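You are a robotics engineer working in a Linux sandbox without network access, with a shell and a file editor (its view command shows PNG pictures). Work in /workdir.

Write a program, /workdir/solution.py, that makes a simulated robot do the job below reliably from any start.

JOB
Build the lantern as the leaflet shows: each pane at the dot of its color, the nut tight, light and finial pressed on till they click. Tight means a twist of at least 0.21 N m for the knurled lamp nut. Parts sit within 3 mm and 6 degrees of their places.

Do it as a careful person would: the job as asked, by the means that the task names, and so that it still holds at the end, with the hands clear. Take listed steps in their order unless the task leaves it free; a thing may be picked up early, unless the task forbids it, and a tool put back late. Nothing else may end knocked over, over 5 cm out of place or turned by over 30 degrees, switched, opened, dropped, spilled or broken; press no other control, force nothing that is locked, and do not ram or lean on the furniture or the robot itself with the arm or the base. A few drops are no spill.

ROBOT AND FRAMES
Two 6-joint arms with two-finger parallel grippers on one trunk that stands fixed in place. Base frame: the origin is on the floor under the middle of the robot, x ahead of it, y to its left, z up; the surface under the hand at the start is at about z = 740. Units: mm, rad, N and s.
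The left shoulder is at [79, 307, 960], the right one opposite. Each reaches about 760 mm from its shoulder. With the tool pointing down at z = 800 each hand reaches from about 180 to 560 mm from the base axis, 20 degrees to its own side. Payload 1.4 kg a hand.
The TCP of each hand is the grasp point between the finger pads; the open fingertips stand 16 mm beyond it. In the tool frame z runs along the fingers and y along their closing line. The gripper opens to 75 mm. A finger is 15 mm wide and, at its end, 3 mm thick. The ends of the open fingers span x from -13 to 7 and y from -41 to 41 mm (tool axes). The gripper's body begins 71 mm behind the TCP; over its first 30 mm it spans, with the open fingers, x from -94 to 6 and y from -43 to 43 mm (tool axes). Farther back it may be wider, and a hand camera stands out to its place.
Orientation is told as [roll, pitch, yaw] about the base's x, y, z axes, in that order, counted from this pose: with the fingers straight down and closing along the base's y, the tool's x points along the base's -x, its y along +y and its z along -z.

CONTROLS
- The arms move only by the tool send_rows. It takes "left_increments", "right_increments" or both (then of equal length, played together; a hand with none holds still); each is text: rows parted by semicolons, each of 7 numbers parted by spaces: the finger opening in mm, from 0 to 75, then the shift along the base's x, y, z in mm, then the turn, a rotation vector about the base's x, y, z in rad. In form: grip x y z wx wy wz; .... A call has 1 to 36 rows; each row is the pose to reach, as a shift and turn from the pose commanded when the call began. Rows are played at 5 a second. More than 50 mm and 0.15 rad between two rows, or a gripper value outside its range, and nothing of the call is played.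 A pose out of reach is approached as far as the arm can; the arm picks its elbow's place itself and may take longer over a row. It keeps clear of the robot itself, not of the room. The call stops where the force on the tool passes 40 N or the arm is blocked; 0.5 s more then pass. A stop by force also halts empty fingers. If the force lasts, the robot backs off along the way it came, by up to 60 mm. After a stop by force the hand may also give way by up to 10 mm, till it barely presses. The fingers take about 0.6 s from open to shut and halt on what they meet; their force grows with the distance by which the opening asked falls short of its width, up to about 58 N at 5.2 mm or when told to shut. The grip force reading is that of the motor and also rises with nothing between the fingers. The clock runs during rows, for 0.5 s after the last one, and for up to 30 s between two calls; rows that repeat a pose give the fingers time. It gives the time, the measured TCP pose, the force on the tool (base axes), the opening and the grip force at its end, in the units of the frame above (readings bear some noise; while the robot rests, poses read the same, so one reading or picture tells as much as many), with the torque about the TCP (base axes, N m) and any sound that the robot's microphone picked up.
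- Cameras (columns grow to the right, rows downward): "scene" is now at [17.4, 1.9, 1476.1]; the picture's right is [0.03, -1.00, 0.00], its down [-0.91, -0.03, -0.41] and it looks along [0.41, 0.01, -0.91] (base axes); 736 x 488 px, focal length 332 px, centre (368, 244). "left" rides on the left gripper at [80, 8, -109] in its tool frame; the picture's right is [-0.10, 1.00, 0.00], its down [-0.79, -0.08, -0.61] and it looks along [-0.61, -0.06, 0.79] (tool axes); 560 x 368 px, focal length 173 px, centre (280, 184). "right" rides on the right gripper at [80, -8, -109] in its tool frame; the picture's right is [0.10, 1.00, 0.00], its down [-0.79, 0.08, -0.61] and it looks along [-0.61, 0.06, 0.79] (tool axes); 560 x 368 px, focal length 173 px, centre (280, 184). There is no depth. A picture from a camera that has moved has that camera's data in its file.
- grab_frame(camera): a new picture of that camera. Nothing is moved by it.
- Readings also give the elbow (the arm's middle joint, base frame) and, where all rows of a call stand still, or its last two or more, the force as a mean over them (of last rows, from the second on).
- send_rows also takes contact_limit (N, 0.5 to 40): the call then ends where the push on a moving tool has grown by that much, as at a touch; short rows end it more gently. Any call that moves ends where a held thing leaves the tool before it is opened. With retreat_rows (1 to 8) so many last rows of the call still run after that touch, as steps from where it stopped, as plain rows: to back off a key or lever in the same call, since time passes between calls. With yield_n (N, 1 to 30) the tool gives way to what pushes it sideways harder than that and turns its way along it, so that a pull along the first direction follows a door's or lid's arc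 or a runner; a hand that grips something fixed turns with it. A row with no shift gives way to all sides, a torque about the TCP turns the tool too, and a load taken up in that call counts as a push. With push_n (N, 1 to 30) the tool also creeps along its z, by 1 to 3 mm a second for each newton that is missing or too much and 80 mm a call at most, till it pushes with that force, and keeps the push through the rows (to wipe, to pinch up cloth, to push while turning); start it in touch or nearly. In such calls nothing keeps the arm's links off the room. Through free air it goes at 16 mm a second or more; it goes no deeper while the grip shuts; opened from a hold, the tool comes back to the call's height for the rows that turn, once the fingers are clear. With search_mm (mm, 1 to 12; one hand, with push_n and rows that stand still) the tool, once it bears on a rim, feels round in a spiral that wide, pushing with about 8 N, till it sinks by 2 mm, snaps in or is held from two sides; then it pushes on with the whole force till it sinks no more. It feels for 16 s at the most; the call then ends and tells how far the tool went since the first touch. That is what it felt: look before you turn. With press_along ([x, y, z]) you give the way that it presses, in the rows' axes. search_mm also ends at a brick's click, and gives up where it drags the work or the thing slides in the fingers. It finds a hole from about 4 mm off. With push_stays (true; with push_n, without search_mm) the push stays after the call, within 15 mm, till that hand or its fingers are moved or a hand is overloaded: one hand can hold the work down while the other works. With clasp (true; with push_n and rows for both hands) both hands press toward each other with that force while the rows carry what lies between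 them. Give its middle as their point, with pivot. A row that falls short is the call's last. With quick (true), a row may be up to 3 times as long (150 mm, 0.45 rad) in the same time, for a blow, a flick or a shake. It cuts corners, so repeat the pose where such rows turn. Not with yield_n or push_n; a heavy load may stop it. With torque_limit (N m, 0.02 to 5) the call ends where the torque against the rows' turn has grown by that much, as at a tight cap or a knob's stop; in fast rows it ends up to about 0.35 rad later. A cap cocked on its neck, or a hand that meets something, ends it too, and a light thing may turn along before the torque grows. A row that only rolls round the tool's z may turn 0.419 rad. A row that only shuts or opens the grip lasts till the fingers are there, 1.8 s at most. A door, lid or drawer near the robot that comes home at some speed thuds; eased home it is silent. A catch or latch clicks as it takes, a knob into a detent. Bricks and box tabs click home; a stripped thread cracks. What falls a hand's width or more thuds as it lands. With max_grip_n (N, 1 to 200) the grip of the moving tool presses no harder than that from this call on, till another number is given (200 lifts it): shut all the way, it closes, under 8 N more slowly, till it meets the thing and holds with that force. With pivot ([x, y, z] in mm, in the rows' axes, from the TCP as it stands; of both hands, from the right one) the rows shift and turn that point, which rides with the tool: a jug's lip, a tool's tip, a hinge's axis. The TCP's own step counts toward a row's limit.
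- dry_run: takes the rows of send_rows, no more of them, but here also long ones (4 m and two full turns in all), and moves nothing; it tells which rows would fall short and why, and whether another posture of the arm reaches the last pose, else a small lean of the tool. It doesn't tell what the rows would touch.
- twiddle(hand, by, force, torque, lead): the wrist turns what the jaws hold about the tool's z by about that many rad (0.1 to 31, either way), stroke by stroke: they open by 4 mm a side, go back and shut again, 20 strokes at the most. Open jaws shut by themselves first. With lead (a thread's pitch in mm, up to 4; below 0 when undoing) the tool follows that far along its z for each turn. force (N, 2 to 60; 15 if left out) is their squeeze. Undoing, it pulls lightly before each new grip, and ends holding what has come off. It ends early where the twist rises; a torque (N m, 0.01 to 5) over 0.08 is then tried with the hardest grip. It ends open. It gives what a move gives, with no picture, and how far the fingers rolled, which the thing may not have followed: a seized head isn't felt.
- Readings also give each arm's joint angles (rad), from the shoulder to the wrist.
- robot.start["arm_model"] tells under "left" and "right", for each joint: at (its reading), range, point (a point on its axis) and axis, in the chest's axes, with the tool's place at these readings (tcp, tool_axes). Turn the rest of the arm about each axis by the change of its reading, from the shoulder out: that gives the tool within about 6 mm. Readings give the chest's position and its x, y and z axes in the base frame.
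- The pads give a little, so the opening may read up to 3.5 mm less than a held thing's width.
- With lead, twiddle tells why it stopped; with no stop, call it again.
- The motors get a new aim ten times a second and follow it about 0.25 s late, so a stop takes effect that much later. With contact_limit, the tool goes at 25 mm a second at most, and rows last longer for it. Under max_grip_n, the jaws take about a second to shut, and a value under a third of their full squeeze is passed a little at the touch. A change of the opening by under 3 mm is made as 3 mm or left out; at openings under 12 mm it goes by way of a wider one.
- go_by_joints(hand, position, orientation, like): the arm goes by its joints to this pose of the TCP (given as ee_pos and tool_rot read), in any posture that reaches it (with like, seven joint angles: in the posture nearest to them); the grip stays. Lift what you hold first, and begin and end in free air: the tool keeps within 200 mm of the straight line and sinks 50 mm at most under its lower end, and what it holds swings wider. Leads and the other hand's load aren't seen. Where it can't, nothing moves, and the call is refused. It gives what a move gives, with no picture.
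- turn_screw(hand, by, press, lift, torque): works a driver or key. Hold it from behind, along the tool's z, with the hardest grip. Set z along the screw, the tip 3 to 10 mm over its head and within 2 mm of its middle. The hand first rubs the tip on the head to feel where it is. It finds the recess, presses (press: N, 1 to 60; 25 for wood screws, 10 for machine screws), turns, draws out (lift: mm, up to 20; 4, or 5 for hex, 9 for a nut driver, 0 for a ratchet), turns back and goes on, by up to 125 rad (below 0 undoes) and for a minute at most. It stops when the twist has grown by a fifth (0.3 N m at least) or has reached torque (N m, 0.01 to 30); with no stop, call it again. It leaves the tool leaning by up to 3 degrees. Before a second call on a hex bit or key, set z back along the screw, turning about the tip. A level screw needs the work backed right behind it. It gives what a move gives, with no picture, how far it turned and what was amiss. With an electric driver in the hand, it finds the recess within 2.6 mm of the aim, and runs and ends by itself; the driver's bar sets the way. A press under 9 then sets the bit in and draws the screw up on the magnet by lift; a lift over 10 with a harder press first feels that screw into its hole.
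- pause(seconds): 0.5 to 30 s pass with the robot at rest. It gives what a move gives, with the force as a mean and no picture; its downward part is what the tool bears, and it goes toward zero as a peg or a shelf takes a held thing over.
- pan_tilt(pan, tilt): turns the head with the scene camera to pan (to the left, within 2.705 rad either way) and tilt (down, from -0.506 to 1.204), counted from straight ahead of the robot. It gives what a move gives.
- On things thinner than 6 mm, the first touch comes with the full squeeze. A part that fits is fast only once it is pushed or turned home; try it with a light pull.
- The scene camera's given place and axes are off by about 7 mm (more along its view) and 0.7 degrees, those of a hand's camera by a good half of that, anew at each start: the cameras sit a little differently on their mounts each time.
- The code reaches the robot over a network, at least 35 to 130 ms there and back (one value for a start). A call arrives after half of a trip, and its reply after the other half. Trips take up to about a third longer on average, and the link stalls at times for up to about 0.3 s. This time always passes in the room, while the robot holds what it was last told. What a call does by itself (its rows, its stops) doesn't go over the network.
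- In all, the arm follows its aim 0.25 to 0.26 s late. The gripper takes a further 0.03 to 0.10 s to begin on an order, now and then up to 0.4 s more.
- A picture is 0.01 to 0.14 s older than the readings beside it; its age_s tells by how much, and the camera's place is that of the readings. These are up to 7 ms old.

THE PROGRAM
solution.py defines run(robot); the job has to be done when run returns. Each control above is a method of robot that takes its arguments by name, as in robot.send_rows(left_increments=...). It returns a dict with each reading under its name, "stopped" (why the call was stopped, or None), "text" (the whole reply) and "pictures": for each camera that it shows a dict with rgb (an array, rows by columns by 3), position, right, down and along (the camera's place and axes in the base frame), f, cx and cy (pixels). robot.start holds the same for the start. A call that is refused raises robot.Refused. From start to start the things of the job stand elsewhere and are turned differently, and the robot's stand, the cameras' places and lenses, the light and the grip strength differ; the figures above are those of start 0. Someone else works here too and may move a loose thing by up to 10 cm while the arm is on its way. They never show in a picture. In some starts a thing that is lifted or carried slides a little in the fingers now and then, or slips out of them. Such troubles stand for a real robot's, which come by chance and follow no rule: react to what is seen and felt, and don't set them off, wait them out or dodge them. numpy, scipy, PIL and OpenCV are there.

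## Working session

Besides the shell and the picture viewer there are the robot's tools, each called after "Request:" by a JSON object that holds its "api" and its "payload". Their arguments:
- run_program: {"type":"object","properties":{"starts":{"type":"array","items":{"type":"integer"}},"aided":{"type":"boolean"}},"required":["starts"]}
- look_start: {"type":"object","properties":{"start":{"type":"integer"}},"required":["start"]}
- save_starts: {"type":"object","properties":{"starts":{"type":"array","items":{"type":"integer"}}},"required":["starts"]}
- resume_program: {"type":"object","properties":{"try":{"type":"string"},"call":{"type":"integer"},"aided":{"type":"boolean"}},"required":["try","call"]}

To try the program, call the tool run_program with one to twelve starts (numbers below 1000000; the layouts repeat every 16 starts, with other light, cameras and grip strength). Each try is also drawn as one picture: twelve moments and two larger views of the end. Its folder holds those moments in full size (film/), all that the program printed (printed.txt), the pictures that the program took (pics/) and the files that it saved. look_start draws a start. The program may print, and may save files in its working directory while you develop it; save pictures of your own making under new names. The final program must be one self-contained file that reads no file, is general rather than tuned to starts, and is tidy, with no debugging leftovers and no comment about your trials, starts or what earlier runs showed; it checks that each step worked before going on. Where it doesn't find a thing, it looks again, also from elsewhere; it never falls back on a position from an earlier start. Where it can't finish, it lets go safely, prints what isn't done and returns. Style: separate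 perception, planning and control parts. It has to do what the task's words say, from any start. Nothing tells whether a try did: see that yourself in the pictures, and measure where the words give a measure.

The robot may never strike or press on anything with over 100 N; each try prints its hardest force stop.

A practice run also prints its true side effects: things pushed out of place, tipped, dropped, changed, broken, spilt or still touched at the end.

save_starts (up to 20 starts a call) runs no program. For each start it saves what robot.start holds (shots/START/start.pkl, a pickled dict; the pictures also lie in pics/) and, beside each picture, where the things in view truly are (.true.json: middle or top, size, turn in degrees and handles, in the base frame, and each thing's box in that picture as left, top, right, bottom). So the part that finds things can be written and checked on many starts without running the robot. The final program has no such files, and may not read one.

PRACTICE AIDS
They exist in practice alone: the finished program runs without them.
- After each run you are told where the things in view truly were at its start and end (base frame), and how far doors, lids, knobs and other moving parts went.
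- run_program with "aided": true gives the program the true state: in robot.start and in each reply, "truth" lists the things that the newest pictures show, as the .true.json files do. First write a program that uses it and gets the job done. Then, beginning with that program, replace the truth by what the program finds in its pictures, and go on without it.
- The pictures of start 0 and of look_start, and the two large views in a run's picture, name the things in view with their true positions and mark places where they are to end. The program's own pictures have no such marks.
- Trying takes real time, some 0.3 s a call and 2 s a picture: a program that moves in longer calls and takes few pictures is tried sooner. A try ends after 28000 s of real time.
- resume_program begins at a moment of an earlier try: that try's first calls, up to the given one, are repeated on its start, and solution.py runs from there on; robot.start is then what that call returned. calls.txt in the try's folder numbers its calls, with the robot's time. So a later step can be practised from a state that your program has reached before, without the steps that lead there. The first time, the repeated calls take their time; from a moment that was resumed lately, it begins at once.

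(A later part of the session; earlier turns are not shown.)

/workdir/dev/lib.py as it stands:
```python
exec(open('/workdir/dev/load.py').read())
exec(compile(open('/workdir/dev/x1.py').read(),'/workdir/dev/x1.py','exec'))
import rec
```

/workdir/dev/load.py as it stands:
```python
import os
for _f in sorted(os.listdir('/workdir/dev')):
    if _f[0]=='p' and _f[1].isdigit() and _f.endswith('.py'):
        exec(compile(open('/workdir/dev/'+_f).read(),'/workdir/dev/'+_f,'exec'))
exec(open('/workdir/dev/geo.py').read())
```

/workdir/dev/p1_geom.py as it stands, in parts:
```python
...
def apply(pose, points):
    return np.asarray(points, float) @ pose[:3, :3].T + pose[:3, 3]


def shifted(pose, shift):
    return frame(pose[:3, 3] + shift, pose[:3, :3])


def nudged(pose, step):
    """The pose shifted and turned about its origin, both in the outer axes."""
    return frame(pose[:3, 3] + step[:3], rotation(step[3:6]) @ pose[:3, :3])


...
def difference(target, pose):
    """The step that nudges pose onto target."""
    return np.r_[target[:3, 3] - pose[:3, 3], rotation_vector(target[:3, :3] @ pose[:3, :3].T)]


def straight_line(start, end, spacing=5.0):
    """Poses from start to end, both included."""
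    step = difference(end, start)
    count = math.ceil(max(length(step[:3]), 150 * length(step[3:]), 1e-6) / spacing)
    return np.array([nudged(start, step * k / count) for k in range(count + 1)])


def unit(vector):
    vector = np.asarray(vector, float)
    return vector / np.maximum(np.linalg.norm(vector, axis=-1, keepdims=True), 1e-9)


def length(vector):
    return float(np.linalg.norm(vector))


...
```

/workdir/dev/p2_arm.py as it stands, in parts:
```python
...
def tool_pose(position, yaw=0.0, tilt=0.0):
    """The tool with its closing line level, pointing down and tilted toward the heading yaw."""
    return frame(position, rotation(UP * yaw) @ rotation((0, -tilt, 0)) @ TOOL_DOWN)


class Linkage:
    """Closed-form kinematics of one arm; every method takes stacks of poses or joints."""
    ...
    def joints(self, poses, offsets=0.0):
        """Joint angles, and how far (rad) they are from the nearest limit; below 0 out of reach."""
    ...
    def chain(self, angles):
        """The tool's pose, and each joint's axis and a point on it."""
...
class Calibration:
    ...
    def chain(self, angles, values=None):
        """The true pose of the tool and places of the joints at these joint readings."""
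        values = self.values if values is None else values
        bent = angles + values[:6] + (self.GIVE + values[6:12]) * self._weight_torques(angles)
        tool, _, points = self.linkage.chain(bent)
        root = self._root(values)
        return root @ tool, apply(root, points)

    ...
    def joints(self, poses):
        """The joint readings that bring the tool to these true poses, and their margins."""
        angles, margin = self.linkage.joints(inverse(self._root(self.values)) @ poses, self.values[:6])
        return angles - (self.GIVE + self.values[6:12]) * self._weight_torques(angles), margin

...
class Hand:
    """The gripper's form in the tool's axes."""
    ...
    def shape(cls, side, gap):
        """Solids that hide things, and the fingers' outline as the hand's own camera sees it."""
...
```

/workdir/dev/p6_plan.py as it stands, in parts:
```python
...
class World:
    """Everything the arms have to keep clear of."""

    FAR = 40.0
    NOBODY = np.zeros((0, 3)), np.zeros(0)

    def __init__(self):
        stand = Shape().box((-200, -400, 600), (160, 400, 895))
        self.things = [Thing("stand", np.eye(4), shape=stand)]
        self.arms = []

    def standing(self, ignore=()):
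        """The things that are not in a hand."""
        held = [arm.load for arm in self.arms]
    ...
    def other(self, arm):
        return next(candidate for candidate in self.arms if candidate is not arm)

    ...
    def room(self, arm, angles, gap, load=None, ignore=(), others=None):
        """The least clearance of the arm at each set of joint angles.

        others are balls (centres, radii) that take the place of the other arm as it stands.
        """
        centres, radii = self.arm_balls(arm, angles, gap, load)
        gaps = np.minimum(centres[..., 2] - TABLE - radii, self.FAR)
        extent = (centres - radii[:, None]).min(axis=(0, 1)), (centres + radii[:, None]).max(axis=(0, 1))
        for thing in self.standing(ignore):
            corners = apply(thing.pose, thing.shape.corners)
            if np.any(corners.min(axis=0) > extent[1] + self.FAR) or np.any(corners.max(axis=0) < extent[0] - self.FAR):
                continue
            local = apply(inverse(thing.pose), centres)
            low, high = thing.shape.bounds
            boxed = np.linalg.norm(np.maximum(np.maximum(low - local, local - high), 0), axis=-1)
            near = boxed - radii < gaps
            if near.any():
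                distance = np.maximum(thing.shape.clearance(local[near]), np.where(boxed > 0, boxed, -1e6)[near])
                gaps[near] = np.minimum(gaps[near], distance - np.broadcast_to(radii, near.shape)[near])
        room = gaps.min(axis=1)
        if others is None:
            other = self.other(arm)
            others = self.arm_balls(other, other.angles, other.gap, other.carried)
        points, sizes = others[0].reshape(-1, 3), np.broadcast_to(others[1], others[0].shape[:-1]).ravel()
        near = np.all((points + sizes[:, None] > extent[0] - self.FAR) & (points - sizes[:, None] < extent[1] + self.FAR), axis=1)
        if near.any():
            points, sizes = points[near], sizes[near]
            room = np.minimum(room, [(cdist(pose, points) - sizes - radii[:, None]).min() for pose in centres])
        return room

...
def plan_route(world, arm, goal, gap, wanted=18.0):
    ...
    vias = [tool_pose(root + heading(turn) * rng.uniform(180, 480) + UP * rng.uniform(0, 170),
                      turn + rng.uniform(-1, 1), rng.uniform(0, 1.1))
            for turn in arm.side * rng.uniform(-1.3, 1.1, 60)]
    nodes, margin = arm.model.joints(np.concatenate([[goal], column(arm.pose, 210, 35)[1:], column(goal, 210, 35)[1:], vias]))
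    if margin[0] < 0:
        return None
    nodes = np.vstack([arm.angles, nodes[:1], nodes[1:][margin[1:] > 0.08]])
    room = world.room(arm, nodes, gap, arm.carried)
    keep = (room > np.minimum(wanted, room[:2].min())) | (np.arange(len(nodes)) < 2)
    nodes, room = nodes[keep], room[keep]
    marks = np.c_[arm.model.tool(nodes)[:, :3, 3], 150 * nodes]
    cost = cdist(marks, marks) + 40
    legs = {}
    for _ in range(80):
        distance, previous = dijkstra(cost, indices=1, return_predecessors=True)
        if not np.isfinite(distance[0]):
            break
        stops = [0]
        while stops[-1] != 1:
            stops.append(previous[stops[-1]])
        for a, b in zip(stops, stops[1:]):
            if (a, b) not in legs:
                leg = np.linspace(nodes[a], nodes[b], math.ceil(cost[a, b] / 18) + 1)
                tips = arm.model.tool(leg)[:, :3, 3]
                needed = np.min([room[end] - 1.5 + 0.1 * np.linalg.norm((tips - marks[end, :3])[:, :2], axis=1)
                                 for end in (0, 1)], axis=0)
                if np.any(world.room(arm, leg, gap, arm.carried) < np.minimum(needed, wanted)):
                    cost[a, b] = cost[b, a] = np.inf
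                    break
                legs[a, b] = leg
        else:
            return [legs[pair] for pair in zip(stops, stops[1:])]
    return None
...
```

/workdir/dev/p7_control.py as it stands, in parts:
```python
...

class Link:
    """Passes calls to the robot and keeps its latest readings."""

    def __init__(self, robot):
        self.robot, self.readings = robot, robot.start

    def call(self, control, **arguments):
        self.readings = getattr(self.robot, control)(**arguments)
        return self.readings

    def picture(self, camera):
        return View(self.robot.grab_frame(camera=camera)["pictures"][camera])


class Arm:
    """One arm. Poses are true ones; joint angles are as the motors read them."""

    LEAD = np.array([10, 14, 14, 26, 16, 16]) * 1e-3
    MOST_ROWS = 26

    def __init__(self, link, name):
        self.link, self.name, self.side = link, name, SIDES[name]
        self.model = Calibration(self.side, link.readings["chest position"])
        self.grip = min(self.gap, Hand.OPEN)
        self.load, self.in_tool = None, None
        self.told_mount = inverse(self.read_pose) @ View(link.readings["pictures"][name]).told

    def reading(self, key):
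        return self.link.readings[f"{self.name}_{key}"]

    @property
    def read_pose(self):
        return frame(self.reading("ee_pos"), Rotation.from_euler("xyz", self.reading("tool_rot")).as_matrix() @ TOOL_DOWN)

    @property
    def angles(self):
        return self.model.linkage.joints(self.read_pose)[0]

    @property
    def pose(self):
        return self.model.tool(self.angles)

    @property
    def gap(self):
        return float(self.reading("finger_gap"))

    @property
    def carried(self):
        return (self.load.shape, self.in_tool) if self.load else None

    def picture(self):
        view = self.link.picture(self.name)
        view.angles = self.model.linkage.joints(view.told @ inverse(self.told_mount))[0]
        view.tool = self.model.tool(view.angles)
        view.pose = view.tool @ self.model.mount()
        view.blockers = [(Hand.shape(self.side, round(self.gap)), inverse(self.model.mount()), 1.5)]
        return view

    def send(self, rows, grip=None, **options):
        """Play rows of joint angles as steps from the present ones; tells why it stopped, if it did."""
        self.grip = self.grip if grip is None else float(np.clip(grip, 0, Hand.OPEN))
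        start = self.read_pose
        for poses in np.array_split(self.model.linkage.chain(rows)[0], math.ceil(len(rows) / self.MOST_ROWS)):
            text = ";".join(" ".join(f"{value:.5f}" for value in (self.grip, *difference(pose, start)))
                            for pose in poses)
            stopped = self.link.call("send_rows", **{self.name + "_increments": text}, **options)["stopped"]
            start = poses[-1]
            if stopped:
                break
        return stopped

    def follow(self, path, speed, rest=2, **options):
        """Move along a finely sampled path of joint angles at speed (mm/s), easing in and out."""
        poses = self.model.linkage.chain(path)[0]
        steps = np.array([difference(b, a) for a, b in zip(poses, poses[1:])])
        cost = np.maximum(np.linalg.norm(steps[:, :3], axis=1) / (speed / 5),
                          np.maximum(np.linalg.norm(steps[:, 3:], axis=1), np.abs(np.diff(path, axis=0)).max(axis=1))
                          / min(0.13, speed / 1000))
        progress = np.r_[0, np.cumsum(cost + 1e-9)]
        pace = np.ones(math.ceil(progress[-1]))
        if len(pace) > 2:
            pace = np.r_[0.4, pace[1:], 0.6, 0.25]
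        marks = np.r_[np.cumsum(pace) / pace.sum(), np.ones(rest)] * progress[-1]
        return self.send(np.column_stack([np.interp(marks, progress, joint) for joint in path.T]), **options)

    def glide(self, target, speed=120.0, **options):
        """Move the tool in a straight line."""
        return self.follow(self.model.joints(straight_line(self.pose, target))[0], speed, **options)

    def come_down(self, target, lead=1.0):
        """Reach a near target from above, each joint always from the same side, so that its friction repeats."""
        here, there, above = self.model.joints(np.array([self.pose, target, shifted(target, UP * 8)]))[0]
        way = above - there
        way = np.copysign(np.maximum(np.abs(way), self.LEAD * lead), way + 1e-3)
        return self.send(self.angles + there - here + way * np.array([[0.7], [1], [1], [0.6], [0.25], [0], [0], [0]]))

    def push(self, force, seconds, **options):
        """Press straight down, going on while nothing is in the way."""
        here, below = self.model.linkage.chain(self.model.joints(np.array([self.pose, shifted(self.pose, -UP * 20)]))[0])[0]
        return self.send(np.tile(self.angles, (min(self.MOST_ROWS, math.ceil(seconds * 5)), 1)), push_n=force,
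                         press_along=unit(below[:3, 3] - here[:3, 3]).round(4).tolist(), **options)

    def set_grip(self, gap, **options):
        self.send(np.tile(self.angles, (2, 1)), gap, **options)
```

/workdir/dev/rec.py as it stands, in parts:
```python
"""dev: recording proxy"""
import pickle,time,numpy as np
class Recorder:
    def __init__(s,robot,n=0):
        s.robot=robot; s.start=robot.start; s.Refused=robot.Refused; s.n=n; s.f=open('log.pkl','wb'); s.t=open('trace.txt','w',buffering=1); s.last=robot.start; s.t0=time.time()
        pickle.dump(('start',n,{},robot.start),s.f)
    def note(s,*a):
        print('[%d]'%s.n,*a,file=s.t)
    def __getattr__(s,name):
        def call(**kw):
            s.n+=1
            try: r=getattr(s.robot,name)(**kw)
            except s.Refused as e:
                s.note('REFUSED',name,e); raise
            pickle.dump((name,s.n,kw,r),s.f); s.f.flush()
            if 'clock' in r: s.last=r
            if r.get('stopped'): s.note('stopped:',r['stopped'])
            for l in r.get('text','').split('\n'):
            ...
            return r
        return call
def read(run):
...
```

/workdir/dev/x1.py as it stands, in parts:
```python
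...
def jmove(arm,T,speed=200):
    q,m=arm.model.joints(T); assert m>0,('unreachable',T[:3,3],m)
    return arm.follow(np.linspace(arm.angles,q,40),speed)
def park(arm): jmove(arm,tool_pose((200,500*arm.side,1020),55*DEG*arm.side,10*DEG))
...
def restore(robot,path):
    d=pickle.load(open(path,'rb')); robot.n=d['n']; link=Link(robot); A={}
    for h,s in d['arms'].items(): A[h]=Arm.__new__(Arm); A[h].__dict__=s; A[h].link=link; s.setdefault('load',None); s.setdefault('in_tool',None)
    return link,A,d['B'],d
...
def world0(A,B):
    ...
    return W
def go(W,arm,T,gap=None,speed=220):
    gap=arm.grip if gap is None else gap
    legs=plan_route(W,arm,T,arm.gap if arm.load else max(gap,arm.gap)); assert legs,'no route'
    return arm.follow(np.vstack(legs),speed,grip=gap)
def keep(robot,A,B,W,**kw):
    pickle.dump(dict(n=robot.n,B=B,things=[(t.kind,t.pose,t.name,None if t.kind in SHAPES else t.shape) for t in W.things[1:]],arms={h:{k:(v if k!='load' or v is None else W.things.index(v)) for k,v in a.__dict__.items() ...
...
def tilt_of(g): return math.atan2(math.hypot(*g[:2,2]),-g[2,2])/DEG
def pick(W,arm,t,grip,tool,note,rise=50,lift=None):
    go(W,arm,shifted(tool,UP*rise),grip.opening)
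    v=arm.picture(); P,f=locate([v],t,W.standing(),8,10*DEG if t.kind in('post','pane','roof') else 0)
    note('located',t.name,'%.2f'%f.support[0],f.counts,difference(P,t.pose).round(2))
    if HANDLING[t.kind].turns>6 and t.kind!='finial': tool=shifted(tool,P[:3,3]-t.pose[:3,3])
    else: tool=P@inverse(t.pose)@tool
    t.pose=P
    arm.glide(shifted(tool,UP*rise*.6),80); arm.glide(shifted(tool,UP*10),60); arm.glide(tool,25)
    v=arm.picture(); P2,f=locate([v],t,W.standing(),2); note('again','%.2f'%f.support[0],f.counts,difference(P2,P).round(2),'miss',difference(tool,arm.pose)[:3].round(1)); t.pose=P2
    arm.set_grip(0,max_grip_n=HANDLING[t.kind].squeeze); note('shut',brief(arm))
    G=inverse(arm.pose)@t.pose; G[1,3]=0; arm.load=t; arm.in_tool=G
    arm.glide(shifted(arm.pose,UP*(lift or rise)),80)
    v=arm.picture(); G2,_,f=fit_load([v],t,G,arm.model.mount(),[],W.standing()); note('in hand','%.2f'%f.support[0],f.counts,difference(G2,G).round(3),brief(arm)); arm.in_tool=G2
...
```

```bash
cd /workdir; cat > solution.py <<'E'
import sys; sys.path.insert(0,'/workdir/dev')
from lib import *
def run(robot):
    robot=rec.Recorder(robot); note=robot.note
    link,A,B,_=restore(robot,'/workdir/runs/007_start0/ck46.pkl'); L,R=A['left'],A['right']; W=world0(A,B)
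    go(W,R,tool_pose((330,-100,900),30*DEG,35*DEG),12)
    out=[]; cmd=np.zeros(6); u=np.array([1,1,-1,2,2,2])*1e-3
    for k in [4]*4+[-1.5]*22+[1.5]*22+[-8,-8,-1,-1,-1,-0.5,-0.5,-0.5,-0.5,8,8,1,1,1,0.5,0.5,0.5,0.5]:
        cmd=cmd+k*u; R.send(np.array([R.angles+k*u]*2)); out.append((cmd,R.angles,R.read_pose))
    pickle.dump(out,open('k.pkl','wb'))
E
```

```text
(no output)
```

Request:
{"api": "resume_program", "payload": {"try": "007_start0", "call": 46}}

```text
start 0: the program ran to its end; ended at 163 s after 67 calls; force stops 0; side effects: none; picture: runs/019_start0/film.png
truly, at the start (base frame, mm): diffuser tube middle [516.0, -374.0, 770.0], turned 14.0 degrees; lantern post middle [415.0, 251.0, 807.0], turned -75.0 degrees; lantern post middle [427.0, 204.0, 807.0], turned -75.0 degrees; lantern post middle [439.0, 158.0, 807.0], turned -75.0 degrees; lantern post middle [461.0, 263.0, 807.0], turned -75.0 degrees; lantern post middle [473.0, 217.0, 807.0], turned -75.0 degrees; lantern post middle [486.0, 170.0, 807.0], turned -75.0 degrees; red resin pane middle [437.0, -234.0, 793.0], turned 12.0 degrees; orange resin pane middle [416.0, -134.0, 793.0], turned 12.0 degrees; yellow resin pane middle [452.0, -300.0, 793.0], turned 12.0 degrees; green resin pane middle [430.0, -200.0, 793.0], turned 12.0 degrees; blue resin pane middle [445.0, -267.0, 793.0], turned 12.0 degrees; purple resin pane middle [423.0, -167.0, 793.0], turned 12.0 degrees; lantern roof middle [257.0, 257.0, 751.0], turned -31.0 degrees; roof cap middle [239.0, -102.0, 745.0], turned -145.0 degrees; resin bead middle [402.0, -376.0, 749.0], turned -157.0 degrees
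truly, at the end (base frame, mm): lantern post middle [415.0, 251.0, 807.0], turned -75.0 degrees; lantern post middle [427.0, 204.0, 807.0], turned -75.0 degrees; lantern post middle [439.0, 158.0, 807.0], turned -75.0 degrees; lantern post middle [461.0, 263.0, 807.0], turned -75.0 degrees; lantern post middle [473.0, 217.0, 807.0], turned -75.0 degrees; lantern post middle [486.0, 170.0, 807.0], turned -75.0 degrees; red resin pane middle [437.0, -234.0, 793.0], turned 12.0 degrees; orange resin pane middle [416.0, -134.0, 793.0], turned 12.0 degrees; yellow resin pane middle [452.0, -300.0, 793.0], turned 12.0 degrees; green resin pane middle [430.0, -200.0, 793.0], turned 12.0 degrees; blue resin pane middle [445.0, -267.0, 793.0], turned 12.0 degrees; purple resin pane middle [423.0, -167.0, 793.0], turned 12.0 degrees; lantern roof middle [257.0, 257.0, 751.0], turned -31.0 degrees; roof cap middle [239.0, -102.0, 745.0], turned -145.0 degrees; lantern light middle [325.0, -174.0, 751.0], turned -74.0 degrees; knurled lamp nut middle [241.0, -182.0, 745.0], turned -138.0 degrees
```

```bash
cd /workdir; python - <<'E'
import pickle,numpy as np
np.set_printoptions(precision=1,suppress=True,linewidth=200)
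o=pickle.load(open('runs/019_start0/k.pkl','rb')); C=np.array([x[0] for x in o]); Q=np.array([x[1] for x in o]); Q-=Q[3]; C-=C[3]
for k in range(len(o)): print(k,(C[k,[0,3]]*1e3),((C[k]-Q[k])*1e3))
E
```

```text
0 [-12. -24.] [ -7.2  -0.4   0.8 -10.   -5.4  -3.5]
1 [ -8. -16.] [-3.1  2.7 -2.9 -3.3 -1.1 -3.3]
2 [-4. -8.] [-2.1  2.7 -6.2  4.3  1.3 -0.9]
3 [0. 0.] [0. 0. 0. 0. 0. 0.]
4 [-1.5 -3. ] [-1.5 -1.3  1.8 -3.4 -3.  -3. ]
5 [-3. -6.] [-2.4 -1.6  1.8 -4.4 -4.9 -5.2]
6 [-4.5 -9. ] [-2.2 -2.8  2.5 -6.7 -8.8 -8.5]
7 [ -6. -12.] [ -6.8  -4.5   4.3 -10.1  -5.1 -12.4]
8 [ -7.5 -15. ] [ -6.1  -7.    7.2 -14.5  -8.4 -15.3]
9 [ -9. -18.] [ -6.8  -9.4  10.2 -16.6  -9.4 -17.4]
10 [-10.5 -21. ] [ -6.6  -8.2   9.7 -18.5  -7.  -16.9]
11 [-12. -24.] [ -8.3  -9.6  11.2 -21.8  -8.8 -20.2]
12 [-13.5 -27. ] [ -4.  -11.6  12.1 -24.1 -11.5 -17.5]
13 [-15. -30.] [ -2.7  -9.8   8.2 -21.1 -14.2 -19.2]
14 [-16.5 -33. ] [ -7.7  -7.9   6.5 -19.7  -4.4 -21.1]
15 [-18. -36.] [ -2.8  -9.9   8.7 -20.1  -9.1 -12.5]
16 [-19.5 -39. ] [ -6.4  -7.5   7.  -20.  -10.5 -13.4]
17 [-21. -42.] [ -3.7  -8.6   7.4 -19.4 -13.1 -14.3]
18 [-22.5 -45. ] [ -6.8  -7.9   7.  -19.9  -9.7 -16.5]
19 [-24. -48.] [ -5.   -9.9   9.2 -20.4 -11.  -16.5]
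20 [-25.5 -51. ] [ -1.5 -11.1  10.3 -22.9 -16.8 -15.4]
21 [-27. -54.] [ -7.3  -9.7   7.4 -19.7  -6.2 -17.1]
22 [-28.5 -57. ] [ -5.7 -11.5   8.  -19.8  -7.6 -17.4]
23 [-30. -60.] [ -4.  -11.3   9.5 -24.  -13.5 -16. ]
24 [-31.5 -63. ] [ -3.5  -7.1   4.2 -15.3 -12.9 -16.2]
25 [-33. -66.] [ -5.5  -8.6   6.  -18.6  -9.4 -15.5]
26 [-31.5 -63. ] [ -3.6  -7.3   4.2 -15.3  -5.5 -13.9]
27 [-30. -60.] [ -5.6  -6.1   3.4 -12.7  -2.8 -10.4]
28 [-28.5 -57. ] [ -5.9  -6.    7.2 -11.5   0.   -7.9]
29 [-27. -54.] [-2.5 -4.2  4.4 -7.  -0.3 -5.7]
30 [-25.5 -51. ] [-3.7 -3.9  4.4 -5.9  0.2 -2.7]
31 [-24. -48.] [-3.4 -2.5 -0.1 -1.5  1.2 -1.7]
32 [-22.5 -45. ] [-5.4 -1.2 -2.6  1.5  5.4 -0.8]
33 [-21. -42.] [-1.2 -5.   0.3  5.2 -2.6  1.9]
34 [-19.5 -39. ] [-3.6 -2.6 -2.   7.9  2.8  0. ]
35 [-18. -36.] [-5.3 -3.6  2.3  0.5  5.3  1.2]
36 [-16.5 -33. ] [-1.3 -2.6  0.9  1.6 -1.5  2.7]
37 [-15. -30.] [-2.7 -0.5 -1.6  5.9  3.5  1.7]
38 [-13.5 -27. ] [-2.8 -1.3 -1.7  6.8  0.3  2.1]
39 [-12. -24.] [-3.1 -0.8 -0.6  3.2  2.9  3.8]
40 [-10.5 -21. ] [-2.7 -0.2 -1.5  5.6  0.9  3.3]
41 [ -9. -18.] [-5.4 -0.6  1.   1.1  6.2  2.2]
42 [ -7.5 -15. ] [-4.4  0.6  0.3  3.4  0.5  1.3]
43 [ -6. -12.] [-5.  -4.6  9.5 -7.4  4.  -3.8]
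44 [-4.5 -9. ] [-5.1 -3.1  7.4 -4.5  5.2 -1.4]
45 [-3. -6.] [-1.6 -1.8  5.8 -2.3 -0.7  0.5]
46 [-1.5 -3. ] [-3.4 -5.3  6.5 -3.8  3.6 -0.2]
47 [0. 0.] [ 0.4 -3.1  4.9 -1.7 -1.3  2.1]
48 [ -8. -16.] [ -5.1  -9.9  11.1 -14.3 -10.8 -13.1]
49 [-16. -32.] [ -4.5  -7.3   3.2 -14.3 -13.8 -14.4]
50 [-17. -34.] [ -3.   -8.5   4.6 -14.7 -15.4 -13.2]
51 [-18. -36.] [ -5.6 -10.1   6.6 -17.6 -10.1 -14. ]
52 [-19. -38.] [ -4.   -8.3   5.8 -14.9 -15.1 -12.4]
53 [-19.5 -39. ] [ -3.3  -8.8   5.9 -14.9 -14.6 -12.3]
54 [-20. -40.] [ -1.8  -9.6   7.2 -17.6 -14.9 -11.7]
55 [-20.5 -41. ] [  1.1 -10.1   7.7 -18.4 -17.8  -9.9]
56 [-21. -42.] [  0.3  -8.3   3.5 -11.2 -16.4 -12.1]
57 [-13. -26.] [-3.8 -3.9  0.7  4.4 -1.7  3.2]
58 [ -5. -10.] [-0.7 -2.7  1.7  3.5 -0.9  3.9]
59 [-4. -8.] [-2.2 -2.8  3.4  1.   1.9  1.7]
60 [-3. -6.] [-2.5 -0.5  1.9  2.6  2.1  3.5]
61 [-2. -4.] [-1.6 -2.3  3.8 -2.4  3.4  3.6]
62 [-1.5 -3. ] [ 1.3 -1.   2.6 -0.8 -4.4  4.1]
63 [-1. -2.] [ 1.8 -0.5  2.1  0.2 -3.4  5.1]
64 [-0.5 -1. ] [-0.8 -2.4  1.   2.2 -1.1  3.2]
65 [0. 0.] [-0.8 -1.7  0.7  2.8  0.1  3.8]
```

```bash
cd /workdir; cat > tmp/a4.py <<'E'
import sys; sys.path.insert(0,'/workdir/dev')
from lib import *
np.set_printoptions(precision=1,suppress=True,linewidth=200)
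o=pickle.load(open('runs/019_start0/k.pkl','rb')); C=np.array([x[0] for x in o]); Q=np.array([x[1] for x in o])
L=rec.read('019'); J=np.array([L[n][3]['right_joint angles'] for n in sorted(L)[2:]])
print(J[0],Q[0].round(3).tolist(),L[50][3]['right_joint angles'],L[50][3]['right_ee_pos'],L[50][3]['right_tool_rot'])
J=J[:,[0,1,3,4,5,6]]
S=np.array([np.sign(np.corrcoef(J[:,j],Q[:,j])[0,1]) for j in range(6)]); J=J*S; print(S,(J-Q).mean(0).round(4).tolist(),(J-Q).std(0)*1e3)
lk=Linkage(-1,(0.2,0.2,960.1)); off=(J-Q).mean(0); P=lk.chain(J-off)[0]; print('pos sd',np.array([P[k][:3,3]-o[k][2][:3,3] for k in range(len(o))]).std(0).round(2).tolist())
J=J-J[3]; C-=C[3]
for k in range(len(o)): print(k,(C[k,[0,3]]*1e3),((C[k]-J[k])*1e3))
E
python tmp/a4.py
```

```text
[0.7 0.  0.  2.2 0.3 1.6 0.2] [0.66, -0.0, 2.223, 0.348, -0.068, 0.187] [0.663, 0.005, 0.0, 2.22, 0.351, 1.632, 0.201] [332.3, -88.7, 895.9] [0.068, -0.564, 0.426]
[ 1.  1.  1.  1. -1.  1.] [0.0002, 0.0011, -0.0014, 0.0004, -1.571, 0.0003] [0.8 0.9 0.9 1.2 1.2 1. ]
pos sd [0.29, 0.23, 0.35]
0 [-12. -24.] [ -7.   0.   1. -12.  -6.  -3.]
1 [ -8. -16.] [-4.  2. -3. -6.  0. -3.]
2 [-4. -8.] [-2.  3. -5.  2.  3. -1.]
3 [0. 0.] [0. 0. 0. 0. 0. 0.]
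4 [-1.5 -3. ] [-1.5 -1.5  1.5 -3.  -3.  -3. ]
5 [-3. -6.] [-3. -1.  3. -6. -4. -6.]
6 [-4.5 -9. ] [-2.5 -4.5  4.5 -9.  -7.  -9. ]
7 [ -6. -12.] [ -6.  -4.   6. -12.  -6. -12.]
8 [ -7.5 -15. ] [ -5.5  -7.5   7.5 -15.   -9.  -15. ]
9 [ -9. -18.] [ -5.  -9.  10. -18. -11. -16.]
10 [-10.5 -21. ] [ -6.5  -8.5  10.5 -20.   -7.  -15. ]
11 [-12. -24.] [ -8. -10.  12. -23. -10. -18.]
12 [-13.5 -27. ] [ -2.5 -11.5  13.5 -26.  -14.  -16. ]
13 [-15. -30.] [ -3. -12.   9. -23. -16. -17.]
14 [-16.5 -33. ] [ -7.5  -7.5   7.5 -23.   -5.  -20. ]
15 [-18. -36.] [ -2.  -9.   9. -22.  -9. -11.]
16 [-19.5 -39. ] [ -7.5  -7.5   6.5 -22.  -11.  -14. ]
17 [-21. -42.] [ -4. -11.   8. -21. -14. -16.]
18 [-22.5 -45. ] [ -6.5  -8.5   8.5 -21.  -10.  -15. ]
19 [-24. -48.] [ -5. -10.  10. -20. -11. -16.]
20 [-25.5 -51. ] [ -2.5 -11.5  11.5 -23.  -14.  -16. ]
21 [-27. -54.] [ -8. -10.   7. -19.  -6. -17.]
22 [-28.5 -57. ] [ -5.5 -11.5   8.5 -22.   -9.  -17. ]
23 [-30. -60.] [ -4. -13.  10. -25. -12. -16.]
24 [-31.5 -63. ] [ -3.5  -9.5   4.5 -18.  -12.  -16. ]
25 [-33. -66.] [ -5. -11.   8. -21. -10. -15.]
26 [-31.5 -63. ] [ -3.5  -9.5   6.5 -18.   -7.  -12. ]
27 [-30. -60.] [ -6.  -8.   5. -15.  -4.  -9.]
28 [-28.5 -57. ] [ -5.5  -6.5   7.5 -12.   -1.   -8. ]
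29 [-27. -54.] [-3. -5.  6. -9. -1. -5.]
30 [-25.5 -51. ] [-4.5 -3.5  4.5 -6.   2.  -2. ]
31 [-24. -48.] [-5. -3. -1. -3.  3. -2.]
32 [-22.5 -45. ] [-5.5 -1.5 -2.5 -0.   4.   1. ]
33 [-21. -42.] [-2. -6.  1.  1. -1.  2.]
34 [-19.5 -39. ] [-3.5 -4.5 -0.5  4.   2.   1. ]
35 [-18. -36.] [-6. -4.  2. -1.  5.  1.]
36 [-16.5 -33. ] [-2.5 -2.5  0.5 -0.   1.   2. ]
37 [-15. -30.] [-3. -1. -1.  3.  4.  3.]
38 [-13.5 -27. ] [-2.5 -1.5 -2.5  6.   1.   3. ]
39 [-12. -24.] [-3. -2. -1.  2.  4.  4.]
40 [-10.5 -21. ] [-3.5 -0.5 -0.5  5.  -0.   4. ]
41 [ -9. -18.] [-4.  0.  2.  1.  3.  5.]
42 [ -7.5 -15. ] [-3.5 -0.5  1.5  0.  -1.   3. ]
43 [ -6. -12.] [-4. -6. 11. -9.  2. -3.]
44 [-4.5 -9. ] [-4.5 -2.5  9.5 -8.   5.  -2. ]
45 [-3. -6.] [-3. -3.  6. -5.  0. -0.]
46 [-1.5 -3. ] [-3.5 -5.5  6.5 -5.   3.   1. ]
47 [0. 0.] [ 0. -4.  5. -2. -1.  2.]
48 [ -8. -16.] [ -6. -10.  13. -18. -12. -12.]
49 [-16. -32.] [ -5.  -7.   5. -17. -14. -14.]
50 [-17. -34.] [ -3.  -8.   6. -19. -16. -13.]
51 [-18. -36.] [ -6.  -9.   7. -21. -11. -13.]
52 [-19. -38.] [ -5.  -9.   6. -17. -13. -13.]
53 [-19.5 -39. ] [ -3.5  -9.5   6.5 -17.  -14.  -13. ]
54 [-20. -40.] [ -3. -10.   7. -18. -15. -12.]
55 [-20.5 -41. ] [  0.5 -10.5   7.5 -19.  -16.  -11. ]
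56 [-21. -42.] [  0.  -9.   5. -13. -17. -10.]
57 [-13. -26.] [-2. -4.  2.  2. -1.  4.]
58 [ -5. -10.] [-1. -3.  5. -2. -1.  4.]
59 [-4. -8.] [-2. -2.  4.  0.  1.  3.]
60 [-3. -6.] [-3. -1.  3.  1.  3.  3.]
61 [-2. -4.] [-4. -2.  3. -3.  3.  3.]
62 [-1.5 -3. ] [ 0.5 -1.5  2.5 -2.  -3.   3. ]
63 [-1. -2.] [ 1. -1.  2. -1. -2.  4.]
64 [-0.5 -1. ] [-2.5 -4.5  1.5  0.  -1.   3. ]
65 [0. 0.] [-2. -4.  1.  1.  0.  4.]
```

```bash
cd /workdir; cat > tmp/a4.py <<'E'
import sys; sys.path.insert(0,'/workdir/dev')
from lib import *
np.set_printoptions(precision=1,suppress=True,linewidth=200)
o=pickle.load(open('runs/019_start0/k.pkl','rb')); L=rec.read('019'); ns=sorted(L)[2:]
cmd=o[0][2]
for k,n in enumerate(ns):
    row=np.array(L[n][2]['right_increments'].split(';')[-1].split(),float)
    if k: cmd=nudged(cmd,row[1:])
    d=difference(cmd,o[k][2]); m=difference(o[k][2],o[k-1][2]); print(k,row[1:4],'moved',m[:3],m[3:]*1e3,'lag',d[:3],d[3:]*1e3)
E
python tmp/a4.py | sed -n '8,50p'
```

```text
7 [ 0.9 -0.7  0.3] moved [0. 0. 0.] [-4.2 -3.  -1.2] lag [-0.6 -0.7  0.2] [-3.2 -3.   8.2]
8 [ 0.9 -0.7  0.3] moved [ 0.5 -0.5  0. ] [-0.4  0.9 -2. ] lag [-0.2 -0.9  0.4] [-4.3 -8.6  9.6]
9 [ 0.9 -0.7  0.3] moved [ 0.9 -0.1  0.3] [-0.7 -2.5 -1.1] lag [-0.2 -1.6  0.4] [ -5.2 -10.9  10.1]
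10 [ 0.9 -0.7  0.3] moved [ 0.8 -1.5  0.3] [-4.2 -5.2 -1.7] lag [-0.1 -0.8  0.4] [ -2.6 -10.4  11.3]
11 [ 0.9 -0.8  0.3] moved [ 0.  -0.1  0. ] [-0.8 -0.3 -0.5] lag [ 0.8 -1.5  0.7] [ -3.4 -14.8  11.3]
12 [ 0.9 -0.8  0.3] moved [ 1.3 -1.9 -0.3] [-3.1 -1.4 -1.1] lag [ 0.4 -0.3  1.2] [ -1.9 -18.2  11.9]
13 [ 0.9 -0.8  0.3] moved [ 0.5 -1.  -0.1] [ 1.6 -3.7 -2. ] lag [ 0.8 -0.1  1.6] [ -5.2 -19.2  13.3]
14 [ 0.9 -0.8  0.3] moved [ 0.7 -0.7  0.5] [ -6.4 -10.5  -2.5] lag [ 1.  -0.2  1.4] [ -0.5 -13.4  15.2]
15 [ 0.9 -0.8  0.3] moved [ 2.  -1.5  0.3] [-2.6 -4.5  4.3] lag [-0.1  0.6  1.4] [  0.4 -13.6  10.4]
16 [ 0.9 -0.8  0.3] moved [-0.3  0.2  0.5] [ 0.2 -4.3  2.9] lag [ 1.1 -0.4  1.2] [ -1.4 -14.    6.8]
17 [ 0.9 -0.8  0.3] moved [ 1.3 -1.   0.1] [ 0.5 -3.1 -2.5] lag [ 0.7 -0.2  1.4] [ -3.6 -15.6   8.8]
18 [ 0.9 -0.8  0.3] moved [ 0.4 -0.4  0.4] [-2.9 -5.7 -1.3] lag [ 1.2 -0.5  1.3] [ -2.4 -14.5   9.4]
19 [ 0.9 -0.8  0.3] moved [ 1.5 -0.8  0.3] [-1.  -3.8 -1.7] lag [ 0.5 -0.5  1.3] [ -3.1 -15.4  10.5]
20 [ 0.9 -0.8  0.3] moved [ 0.8 -1.2  0. ] [0. 0. 0.] lag [ 0.6 -0.1  1.6] [ -4.8 -20.1   9.8]
21 [ 0.9 -0.8  0.3] moved [ 0.6 -0.6  0.2] [ -6.8 -10.9  -2.2] lag [ 0.9 -0.3  1.7] [  0.2 -13.8  11.4]
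22 [ 0.9 -0.8  0.3] moved [ 1.1 -1.  -0.1] [-1.4 -2.9 -1.7] lag [ 0.6 -0.1  2.1] [ -0.2 -15.6  12.5]
23 [ 0.9 -0.8  0.3] moved [ 0.3 -0.8  0.4] [-0. -0.  2.] lag [ 1.2 -0.   2. ] [ -1.9 -20.2   9.8]
24 [ 0.9 -0.8  0.3] moved [ 1.4 -0.7  0.8] [  2.5 -11.   -1.7] lag [ 0.7 -0.1  1.5] [ -6.2 -13.9  10.7]
25 [ 0.9 -0.8  0.3] moved [ 0.6 -0.9  0.1] [-6.2 -4.1 -0.1] lag [ 0.9 -0.   1.7] [ -1.7 -14.4  10.2]
26 [-0.9  0.8 -0.3] moved [ 0.1 -0.2 -0.1] [ 0. -0. -2.] lag [-0.   1.   1.5] [ 0.  -9.8 12.9]
27 [-0.9  0.8 -0.3] moved [-0.6  1.1  0.1] [ 0. -0.  4.] lag [-0.3  0.7  1.1] [ 1.8 -5.1  9.6]
28 [-0.9  0.8 -0.3] moved [0.6 1.3 1.1] [ 1.6 -1.4  1.6] lag [-1.7  0.2 -0.3] [1.9 0.9 8.8]
29 [-0.9  0.8 -0.3] moved [ 0.  -0.1 -0.2] [ 3.   1.4 -0.7] lag [-2.6  1.  -0.5] [ 0.7  4.1 10.2]
30 [-0.9  0.8 -0.3] moved [-0.8  1.1 -0.1] [0.6 2.5 4.1] lag [-2.7  0.7 -0.7] [1.9 6.3 6.8]
31 [-0.9  0.8 -0.3] moved [-1.   0.3 -0.9] [1.3 2.9 0.7] lag [-2.5  1.2 -0.1] [2.2 8.  6.8]
32 [-0.9  0.8 -0.3] moved [-0.9  0.7 -0.4] [-0.4  0.9  1. ] lag [-2.5  1.3 -0. ] [ 4.4 11.8  6.6]
33 [-0.9  0.8 -0.3] moved [ 0.5  1.5 -0.3] [7.3 5.7 3.3] lag [-3.9  0.6 -0. ] [-1.2 10.7  4.1]
34 [-0.9  0.8 -0.3] moved [-0.9  0.8  0. ] [ 0.7  0.4 -1.4] lag [-3.8  0.6 -0.3] [-0.3 15.1  6.2]
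35 [-0.9  0.8 -0.3] moved [-1.2  0.7  0.1] [-3.   6.3  2. ] lag [-3.5  0.7 -0.7] [ 4.4 13.4  4.9]
36 [-0.9  0.8 -0.3] moved [-0.8  0.4 -0.4] [5.8 7.2 1.6] lag [-3.6  1.  -0.7] [ 0.3 10.9  4. ]
37 [-0.9  0.8 -0.3] moved [-0.5  0.7  0. ] [ 1.2 -0.5 -1.4] lag [-4.   1.1 -1. ] [ 0.8 16.2  6.2]
38 [-0.9  0.8 -0.3] moved [-1.1  1.3 -0.5] [3.5 6.1 2.9] lag [-3.8  0.6 -0.8] [-1.1 14.8  4. ]
39 [-0.9  0.8 -0.3] moved [-1.   0.2 -0.1] [-2.1  4.5  1. ] lag [-3.7  1.2 -1. ] [ 2.6 15.   3.6]
40 [-0.9  0.8 -0.3] moved [-0.8  1.1 -0.2] [4.4 4.3 0.9] lag [-3.7  0.8 -1. ] [-0.2 15.4  3.5]
41 [-0.9  0.8 -0.3] moved [-1.1  0.7  0. ] [-2.9  4.2 -0.5] lag [-3.5  0.9 -1.3] [ 4.2 16.   4.6]
42 [-0.9  0.8 -0.3] moved [-1.   1.5  0.1] [7.5 5.7 2. ] lag [-3.4  0.1 -1.7] [-1.7 15.   3.3]
43 [-0.9  0.8 -0.3] moved [-0.6  0.8  0. ] [-2.6  9.8 -4.9] lag [-3.7  0.1 -2. ] [ 2.6 10.   8.8]
44 [-0.9  0.7 -0.3] moved [-0.7  0.6 -0.2] [1.1 1.6 2.1] lag [-3.9  0.2 -2.1] [ 3.  13.1  7.3]
45 [-0.9  0.7 -0.3] moved [-0.7  0.5 -0.2] [5.7 5.9 1.8] lag [-4.2  0.5 -2.2] [-1.2 12.   6.1]
46 [-0.9  0.7 -0.3] moved [-1.1  0.5 -1.3] [-3.7  6.  -0.5] lag [-4.   0.7 -1.1] [ 4.  10.8  7.2]
47 [-0.9  0.7 -0.3] moved [-0.5  0.3  0.1] [5.4 4.6 1.2] lag [-4.4  1.2 -1.5] [ 0.2 10.9  6.6]
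48 [ 4.8 -4.   1.5] moved [ 1.4 -1.4  0.1] [-3.  -5.7 -5.2] lag [-0.9 -1.4 -0.1] [-5.1 -8.8  8.6]
49 [ 4.8 -4.   1.5] moved [ 2.7 -5.2 -0.2] [ -8.9 -19.4  -3.2] lag [ 1.2 -0.3  1.6] [ -4.8 -14.7   8.7]
```

```bash
cd /workdir; python - <<'E'
import re
p='dev/p7_control.py'; s=open(p).read()
s=s.replace('''class Link:
    """Passes calls''','''class Trouble(Exception):
    """A step did not go as planned."""


class Dropped(Trouble):
    """The held part has left the hand."""


class Link:
    """Passes calls''')
s=s.replace('''        self.robot, self.readings = robot, robot.start

    def call(self, control, **arguments):
        self.readings = getattr(self.robot, control)(**arguments)
        return self.readings
''','''        self.robot, self.readings = robot, robot.start
        self.clicks = 0

    def call(self, control, **arguments):
        try:
            self.readings = getattr(self.robot, control)(**arguments)
        except self.robot.Refused as refusal:
            raise Trouble(f"{control} was refused: {refusal}") from refusal
        self.clicks += any(line.startswith("heard") and ("snap" in line or "click" in line)
                           for line in self.readings["text"].splitlines())
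        return self.readings
''')
i=s.index('    def send(self, rows')
s=s[:i]+'''    @property
    def upward_force(self):
        return float(self.link.readings.get(self.name + "_mean force", self.reading("wrist_force"))[2])

    def send(self, rows, grip=None, **options):
        """Play rows of joint angles as steps from the present ones; tells whether a limit ended it."""
        self.grip = self.grip if grip is None else float(np.clip(grip, 0, Hand.OPEN))
        start = self.read_pose
        for poses in np.array_split(self.model.linkage.chain(rows)[0], math.ceil(len(rows) / self.MOST_ROWS)):
            text = ";".join(" ".join(f"{value:.5f}" for value in (self.grip, *difference(pose, start)))
                            for pose in poses)
            reply = self.link.call("send_rows", **{self.name + "_increments": text}, **options)
            start = poses[-1]
            if self.load and self.gap < self.width - min(5.0, 0.7 * self.width):
                raise Dropped(f"the {self.load.name} has left the {self.name} hand")
            if reply["stopped"] and ("contact_limit" in options or "torque_limit" in options):
                return True
            if reply["stopped"] or "out of reach" in reply["text"]:
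                raise Trouble(f"the {self.name} arm was held up: {reply['stopped'] or 'out of reach'}")
        return False

    def paced(self, path, speed):
        """Rows that follow a finely sampled path of joint angles at speed (mm/s), easing in and out."""
        poses = self.model.linkage.chain(path)[0]
        steps = np.array([difference(b, a) for a, b in zip(poses, poses[1:])])
        cost = np.maximum(np.linalg.norm(steps[:, :3], axis=1) / (speed / 5),
                          np.maximum(np.linalg.norm(steps[:, 3:], axis=1), np.abs(np.diff(path, axis=0)).max(axis=1))
                          / min(0.13, speed / 1000))
        progress = np.r_[0, np.cumsum(cost + 1e-9)]
        pace = np.ones(math.ceil(progress[-1]))
        if len(pace) > 2:
            pace = np.r_[0.4, pace[1:], 0.6, 0.25]
        marks = np.cumsum(pace) / pace.sum() * progress[-1]
        return np.column_stack([np.interp(marks, progress, joint) for joint in path.T])

    def follow(self, legs, speed, **options):
        """Move along paths of joint angles, one after the other."""
        rows = np.vstack([self.paced(leg, speed) for leg in legs] + [legs[-1][-1]] * 2)
        return self.send(rows, **options)

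    def glide(self, target, speed=120.0, **options):
        """Move the tool in a straight line."""
        path, margin = self.model.joints(straight_line(self.pose, target))
        if margin[1:].min() < min(0.0, margin[0]):
            raise Trouble(f"the {self.name} arm cannot go straight there")
        return self.follow([path], speed, **options)

    def come_down(self, target, share=1.0):
        """Reach a near target from above, each joint always from the same side, so that its friction repeats."""
        here, there, above = self.model.joints(np.array([self.pose, target, shifted(target, UP * 8)]))[0]
        way = np.copysign(np.maximum(np.abs(above - there), self.LEAD), above - there + 1e-3)
        self.send(here + (there - here) * share + way * np.array([[0.7], [1], [1], [0.6], [0.25], [0], [0], [0]]))

    def settle(self, target, point, tolerance, tries=8):
        """Come down again and again till a point of the tool is that near its place, seen from above."""
        for attempt in range(tries):
            self.come_down(target, 1.0 if attempt < 2 else 0.6)
            miss = apply(self.pose, point) - apply(target, point)
            if length(miss[:2]) < tolerance * (1 + attempt / tries) and abs(miss[2]) < 1.5:
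                break

    def _downward(self):
        """The change of the joints for each mm that the tool goes down."""
        here, below = self.model.joints(np.array([self.pose, shifted(self.pose, -UP * 10)]))[0]
        return (below - here) / 10

    def sink(self, depth, force=3.0):
        """Go down by about depth, or till something is in the way; tells how far it went."""
        top = self.pose[2, 3]
        while (left := depth - (top - self.pose[2, 3])) > 2:
            before, rows = self.pose[2, 3], int(np.clip(left / self.CREEP, 1, 12))
            way = unit(self.model.linkage.chain(self.angles + self._downward())[0][:3, 3] - self.read_pose[:3, 3])
            self.send(np.tile(self.angles, (rows, 1)), push_n=force, press_along=way.round(4).tolist())
            if before - self.pose[2, 3] < 0.3 * rows * self.CREEP:
                break
        return top - self.pose[2, 3]

    def press(self, depth, force, done=lambda: False, step=1.5):
        """Press straight down in small steps, up to that depth or force; tells how far it went.

        The wrist is softer than the other joints, so a mere step down would also push sideways.
        The aim is therefore skewed in step with the force.
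        """
        top, met = self.pose[2, 3], 0.0
        for _ in range(40):
            tool, axes, points = self.model.linkage.chain(self.angles)
            levers = np.cross(axes, tool[:3, 3] - points)[:, 2]
            give, down = -levers * 1e-3 / self.STIFFNESS, self._downward()
            grown = max(self.upward_force - self.DRAG, 0.0) - met
            met += grown
            if top - self.pose[2, 3] >= depth or met >= force or done():
                break
            self.send(np.tile(self.angles + down * step + (give + down * (levers @ give)) * grown, (3, 1)))
        return top - self.pose[2, 3]

    def set_grip(self, gap, **options):
        self.send(np.tile(self.angles, (2, 1)), gap, **options)
'''
s=s.replace('''    MOST_ROWS = 26
''','''    STIFFNESS = np.array([400.0, 500.0, 400.0, 65.0, 50.0, 50.0])
    DRAG = 3.0
    CREEP = 3.2
    MOST_ROWS = 26
''')
s=s.replace("self.load, self.in_tool = None, None","self.load, self.in_tool, self.width = None, None, 0.0")
open(p,'w').write(s)

p='dev/p6_plan.py'; s=open(p).read()
s=s.replace("    FAR = 40.0\n","    FAR = 40.0\n    BETWEEN_ARMS = 32.0\n")
s=s.replace("np.broadcast_to(others[1], others[0].shape[:-1]).ravel()","np.broadcast_to(others[1] + self.BETWEEN_ARMS, others[0].shape[:-1]).ravel()")
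s=s.replace("""    keep = (room > np.minimum""","""    if room[1] < 6:
        return None
    keep = (room > np.minimum""")
s=s.replace("+ 0.1 * np.linalg.norm((tips","+ 0.2 * np.linalg.norm((tips")
open(p,'w').write(s)
p='dev/x1.py'; s=open(p).read()
s=s.replace("arm.follow(np.linspace(arm.angles,q,40),speed)","arm.follow([np.linspace(arm.angles,q,40)],speed)")
s=s.replace("s.setdefault('in_tool',None)","s.setdefault('in_tool',None); s.setdefault('width',0)")
s=s[:s.index('def go(W')]+s[s.index('def keep('):s.index('def pick(')]
open(p,'w').write(s)
E
tail -20 dev/x1.py | cut -c1-200
```

```text
def world0(A,B):
    W=World(); W.arms=list(A.values()); T=W.things
    T.append(Thing('base',B))
    for k,p in dict(light=(319.7,-183.5),cap=(234.3,-110.4),nut=(235.9,-189.3),bead=(396.2,-387),tube=(510.4,-386.2)).items(): T.append(Thing(k,upright((*p,739.5))))
    T.append(Thing('roof',upright((253.2,249.7,739.5),-30.6*DEG)))
    d=unit([-0.9,0.43,0]); T.append(Thing('finial',frame((201.5,-337,748.3),np.column_stack([np.cross(UP,d),UP,d]))))
    R=upright((448.2,200.2,739.5),-75.9*DEG); T.append(Thing('post rack',R))
    for x in (-48,0,48):
        for y in (-24,24): T.append(Thing('post',R@upright((x,y,23.3),120*DEG)))
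    R=upright((432.9,-228.2,739.5),12.2*DEG); T.append(Thing('pane rack',R))
    for k,c in enumerate('orange purple green red blue yellow'.split()): T.append(Thing('pane',R@upright((0,85-34*k,6)),c))
    T.append(Thing('leaflet',np.eye(4),shape=Shape().box((600,-420,740),(800,120,1020))))
    return W
def keep(robot,A,B,W,**kw):
    pickle.dump(dict(n=robot.n,B=B,things=[(t.kind,t.pose,t.name,None if t.kind in SHAPES else t.shape) for t in W.things[1:]],arms={h:{k:(v if k!='load' or v is None else W.things.index(v)) for k,v i
def back(robot,path):
    link,A,B,d=restore(robot,path); W=World(); W.arms=list(A.values()); W.things+=[Thing(*t) for t in d['things']]
    for a in A.values(): a.load=a.load and W.things[a.load]
    return link,A,B,W,d
def tilt_of(g): return math.atan2(math.hypot(*g[:2,2]),-g[2,2])/DEG
```

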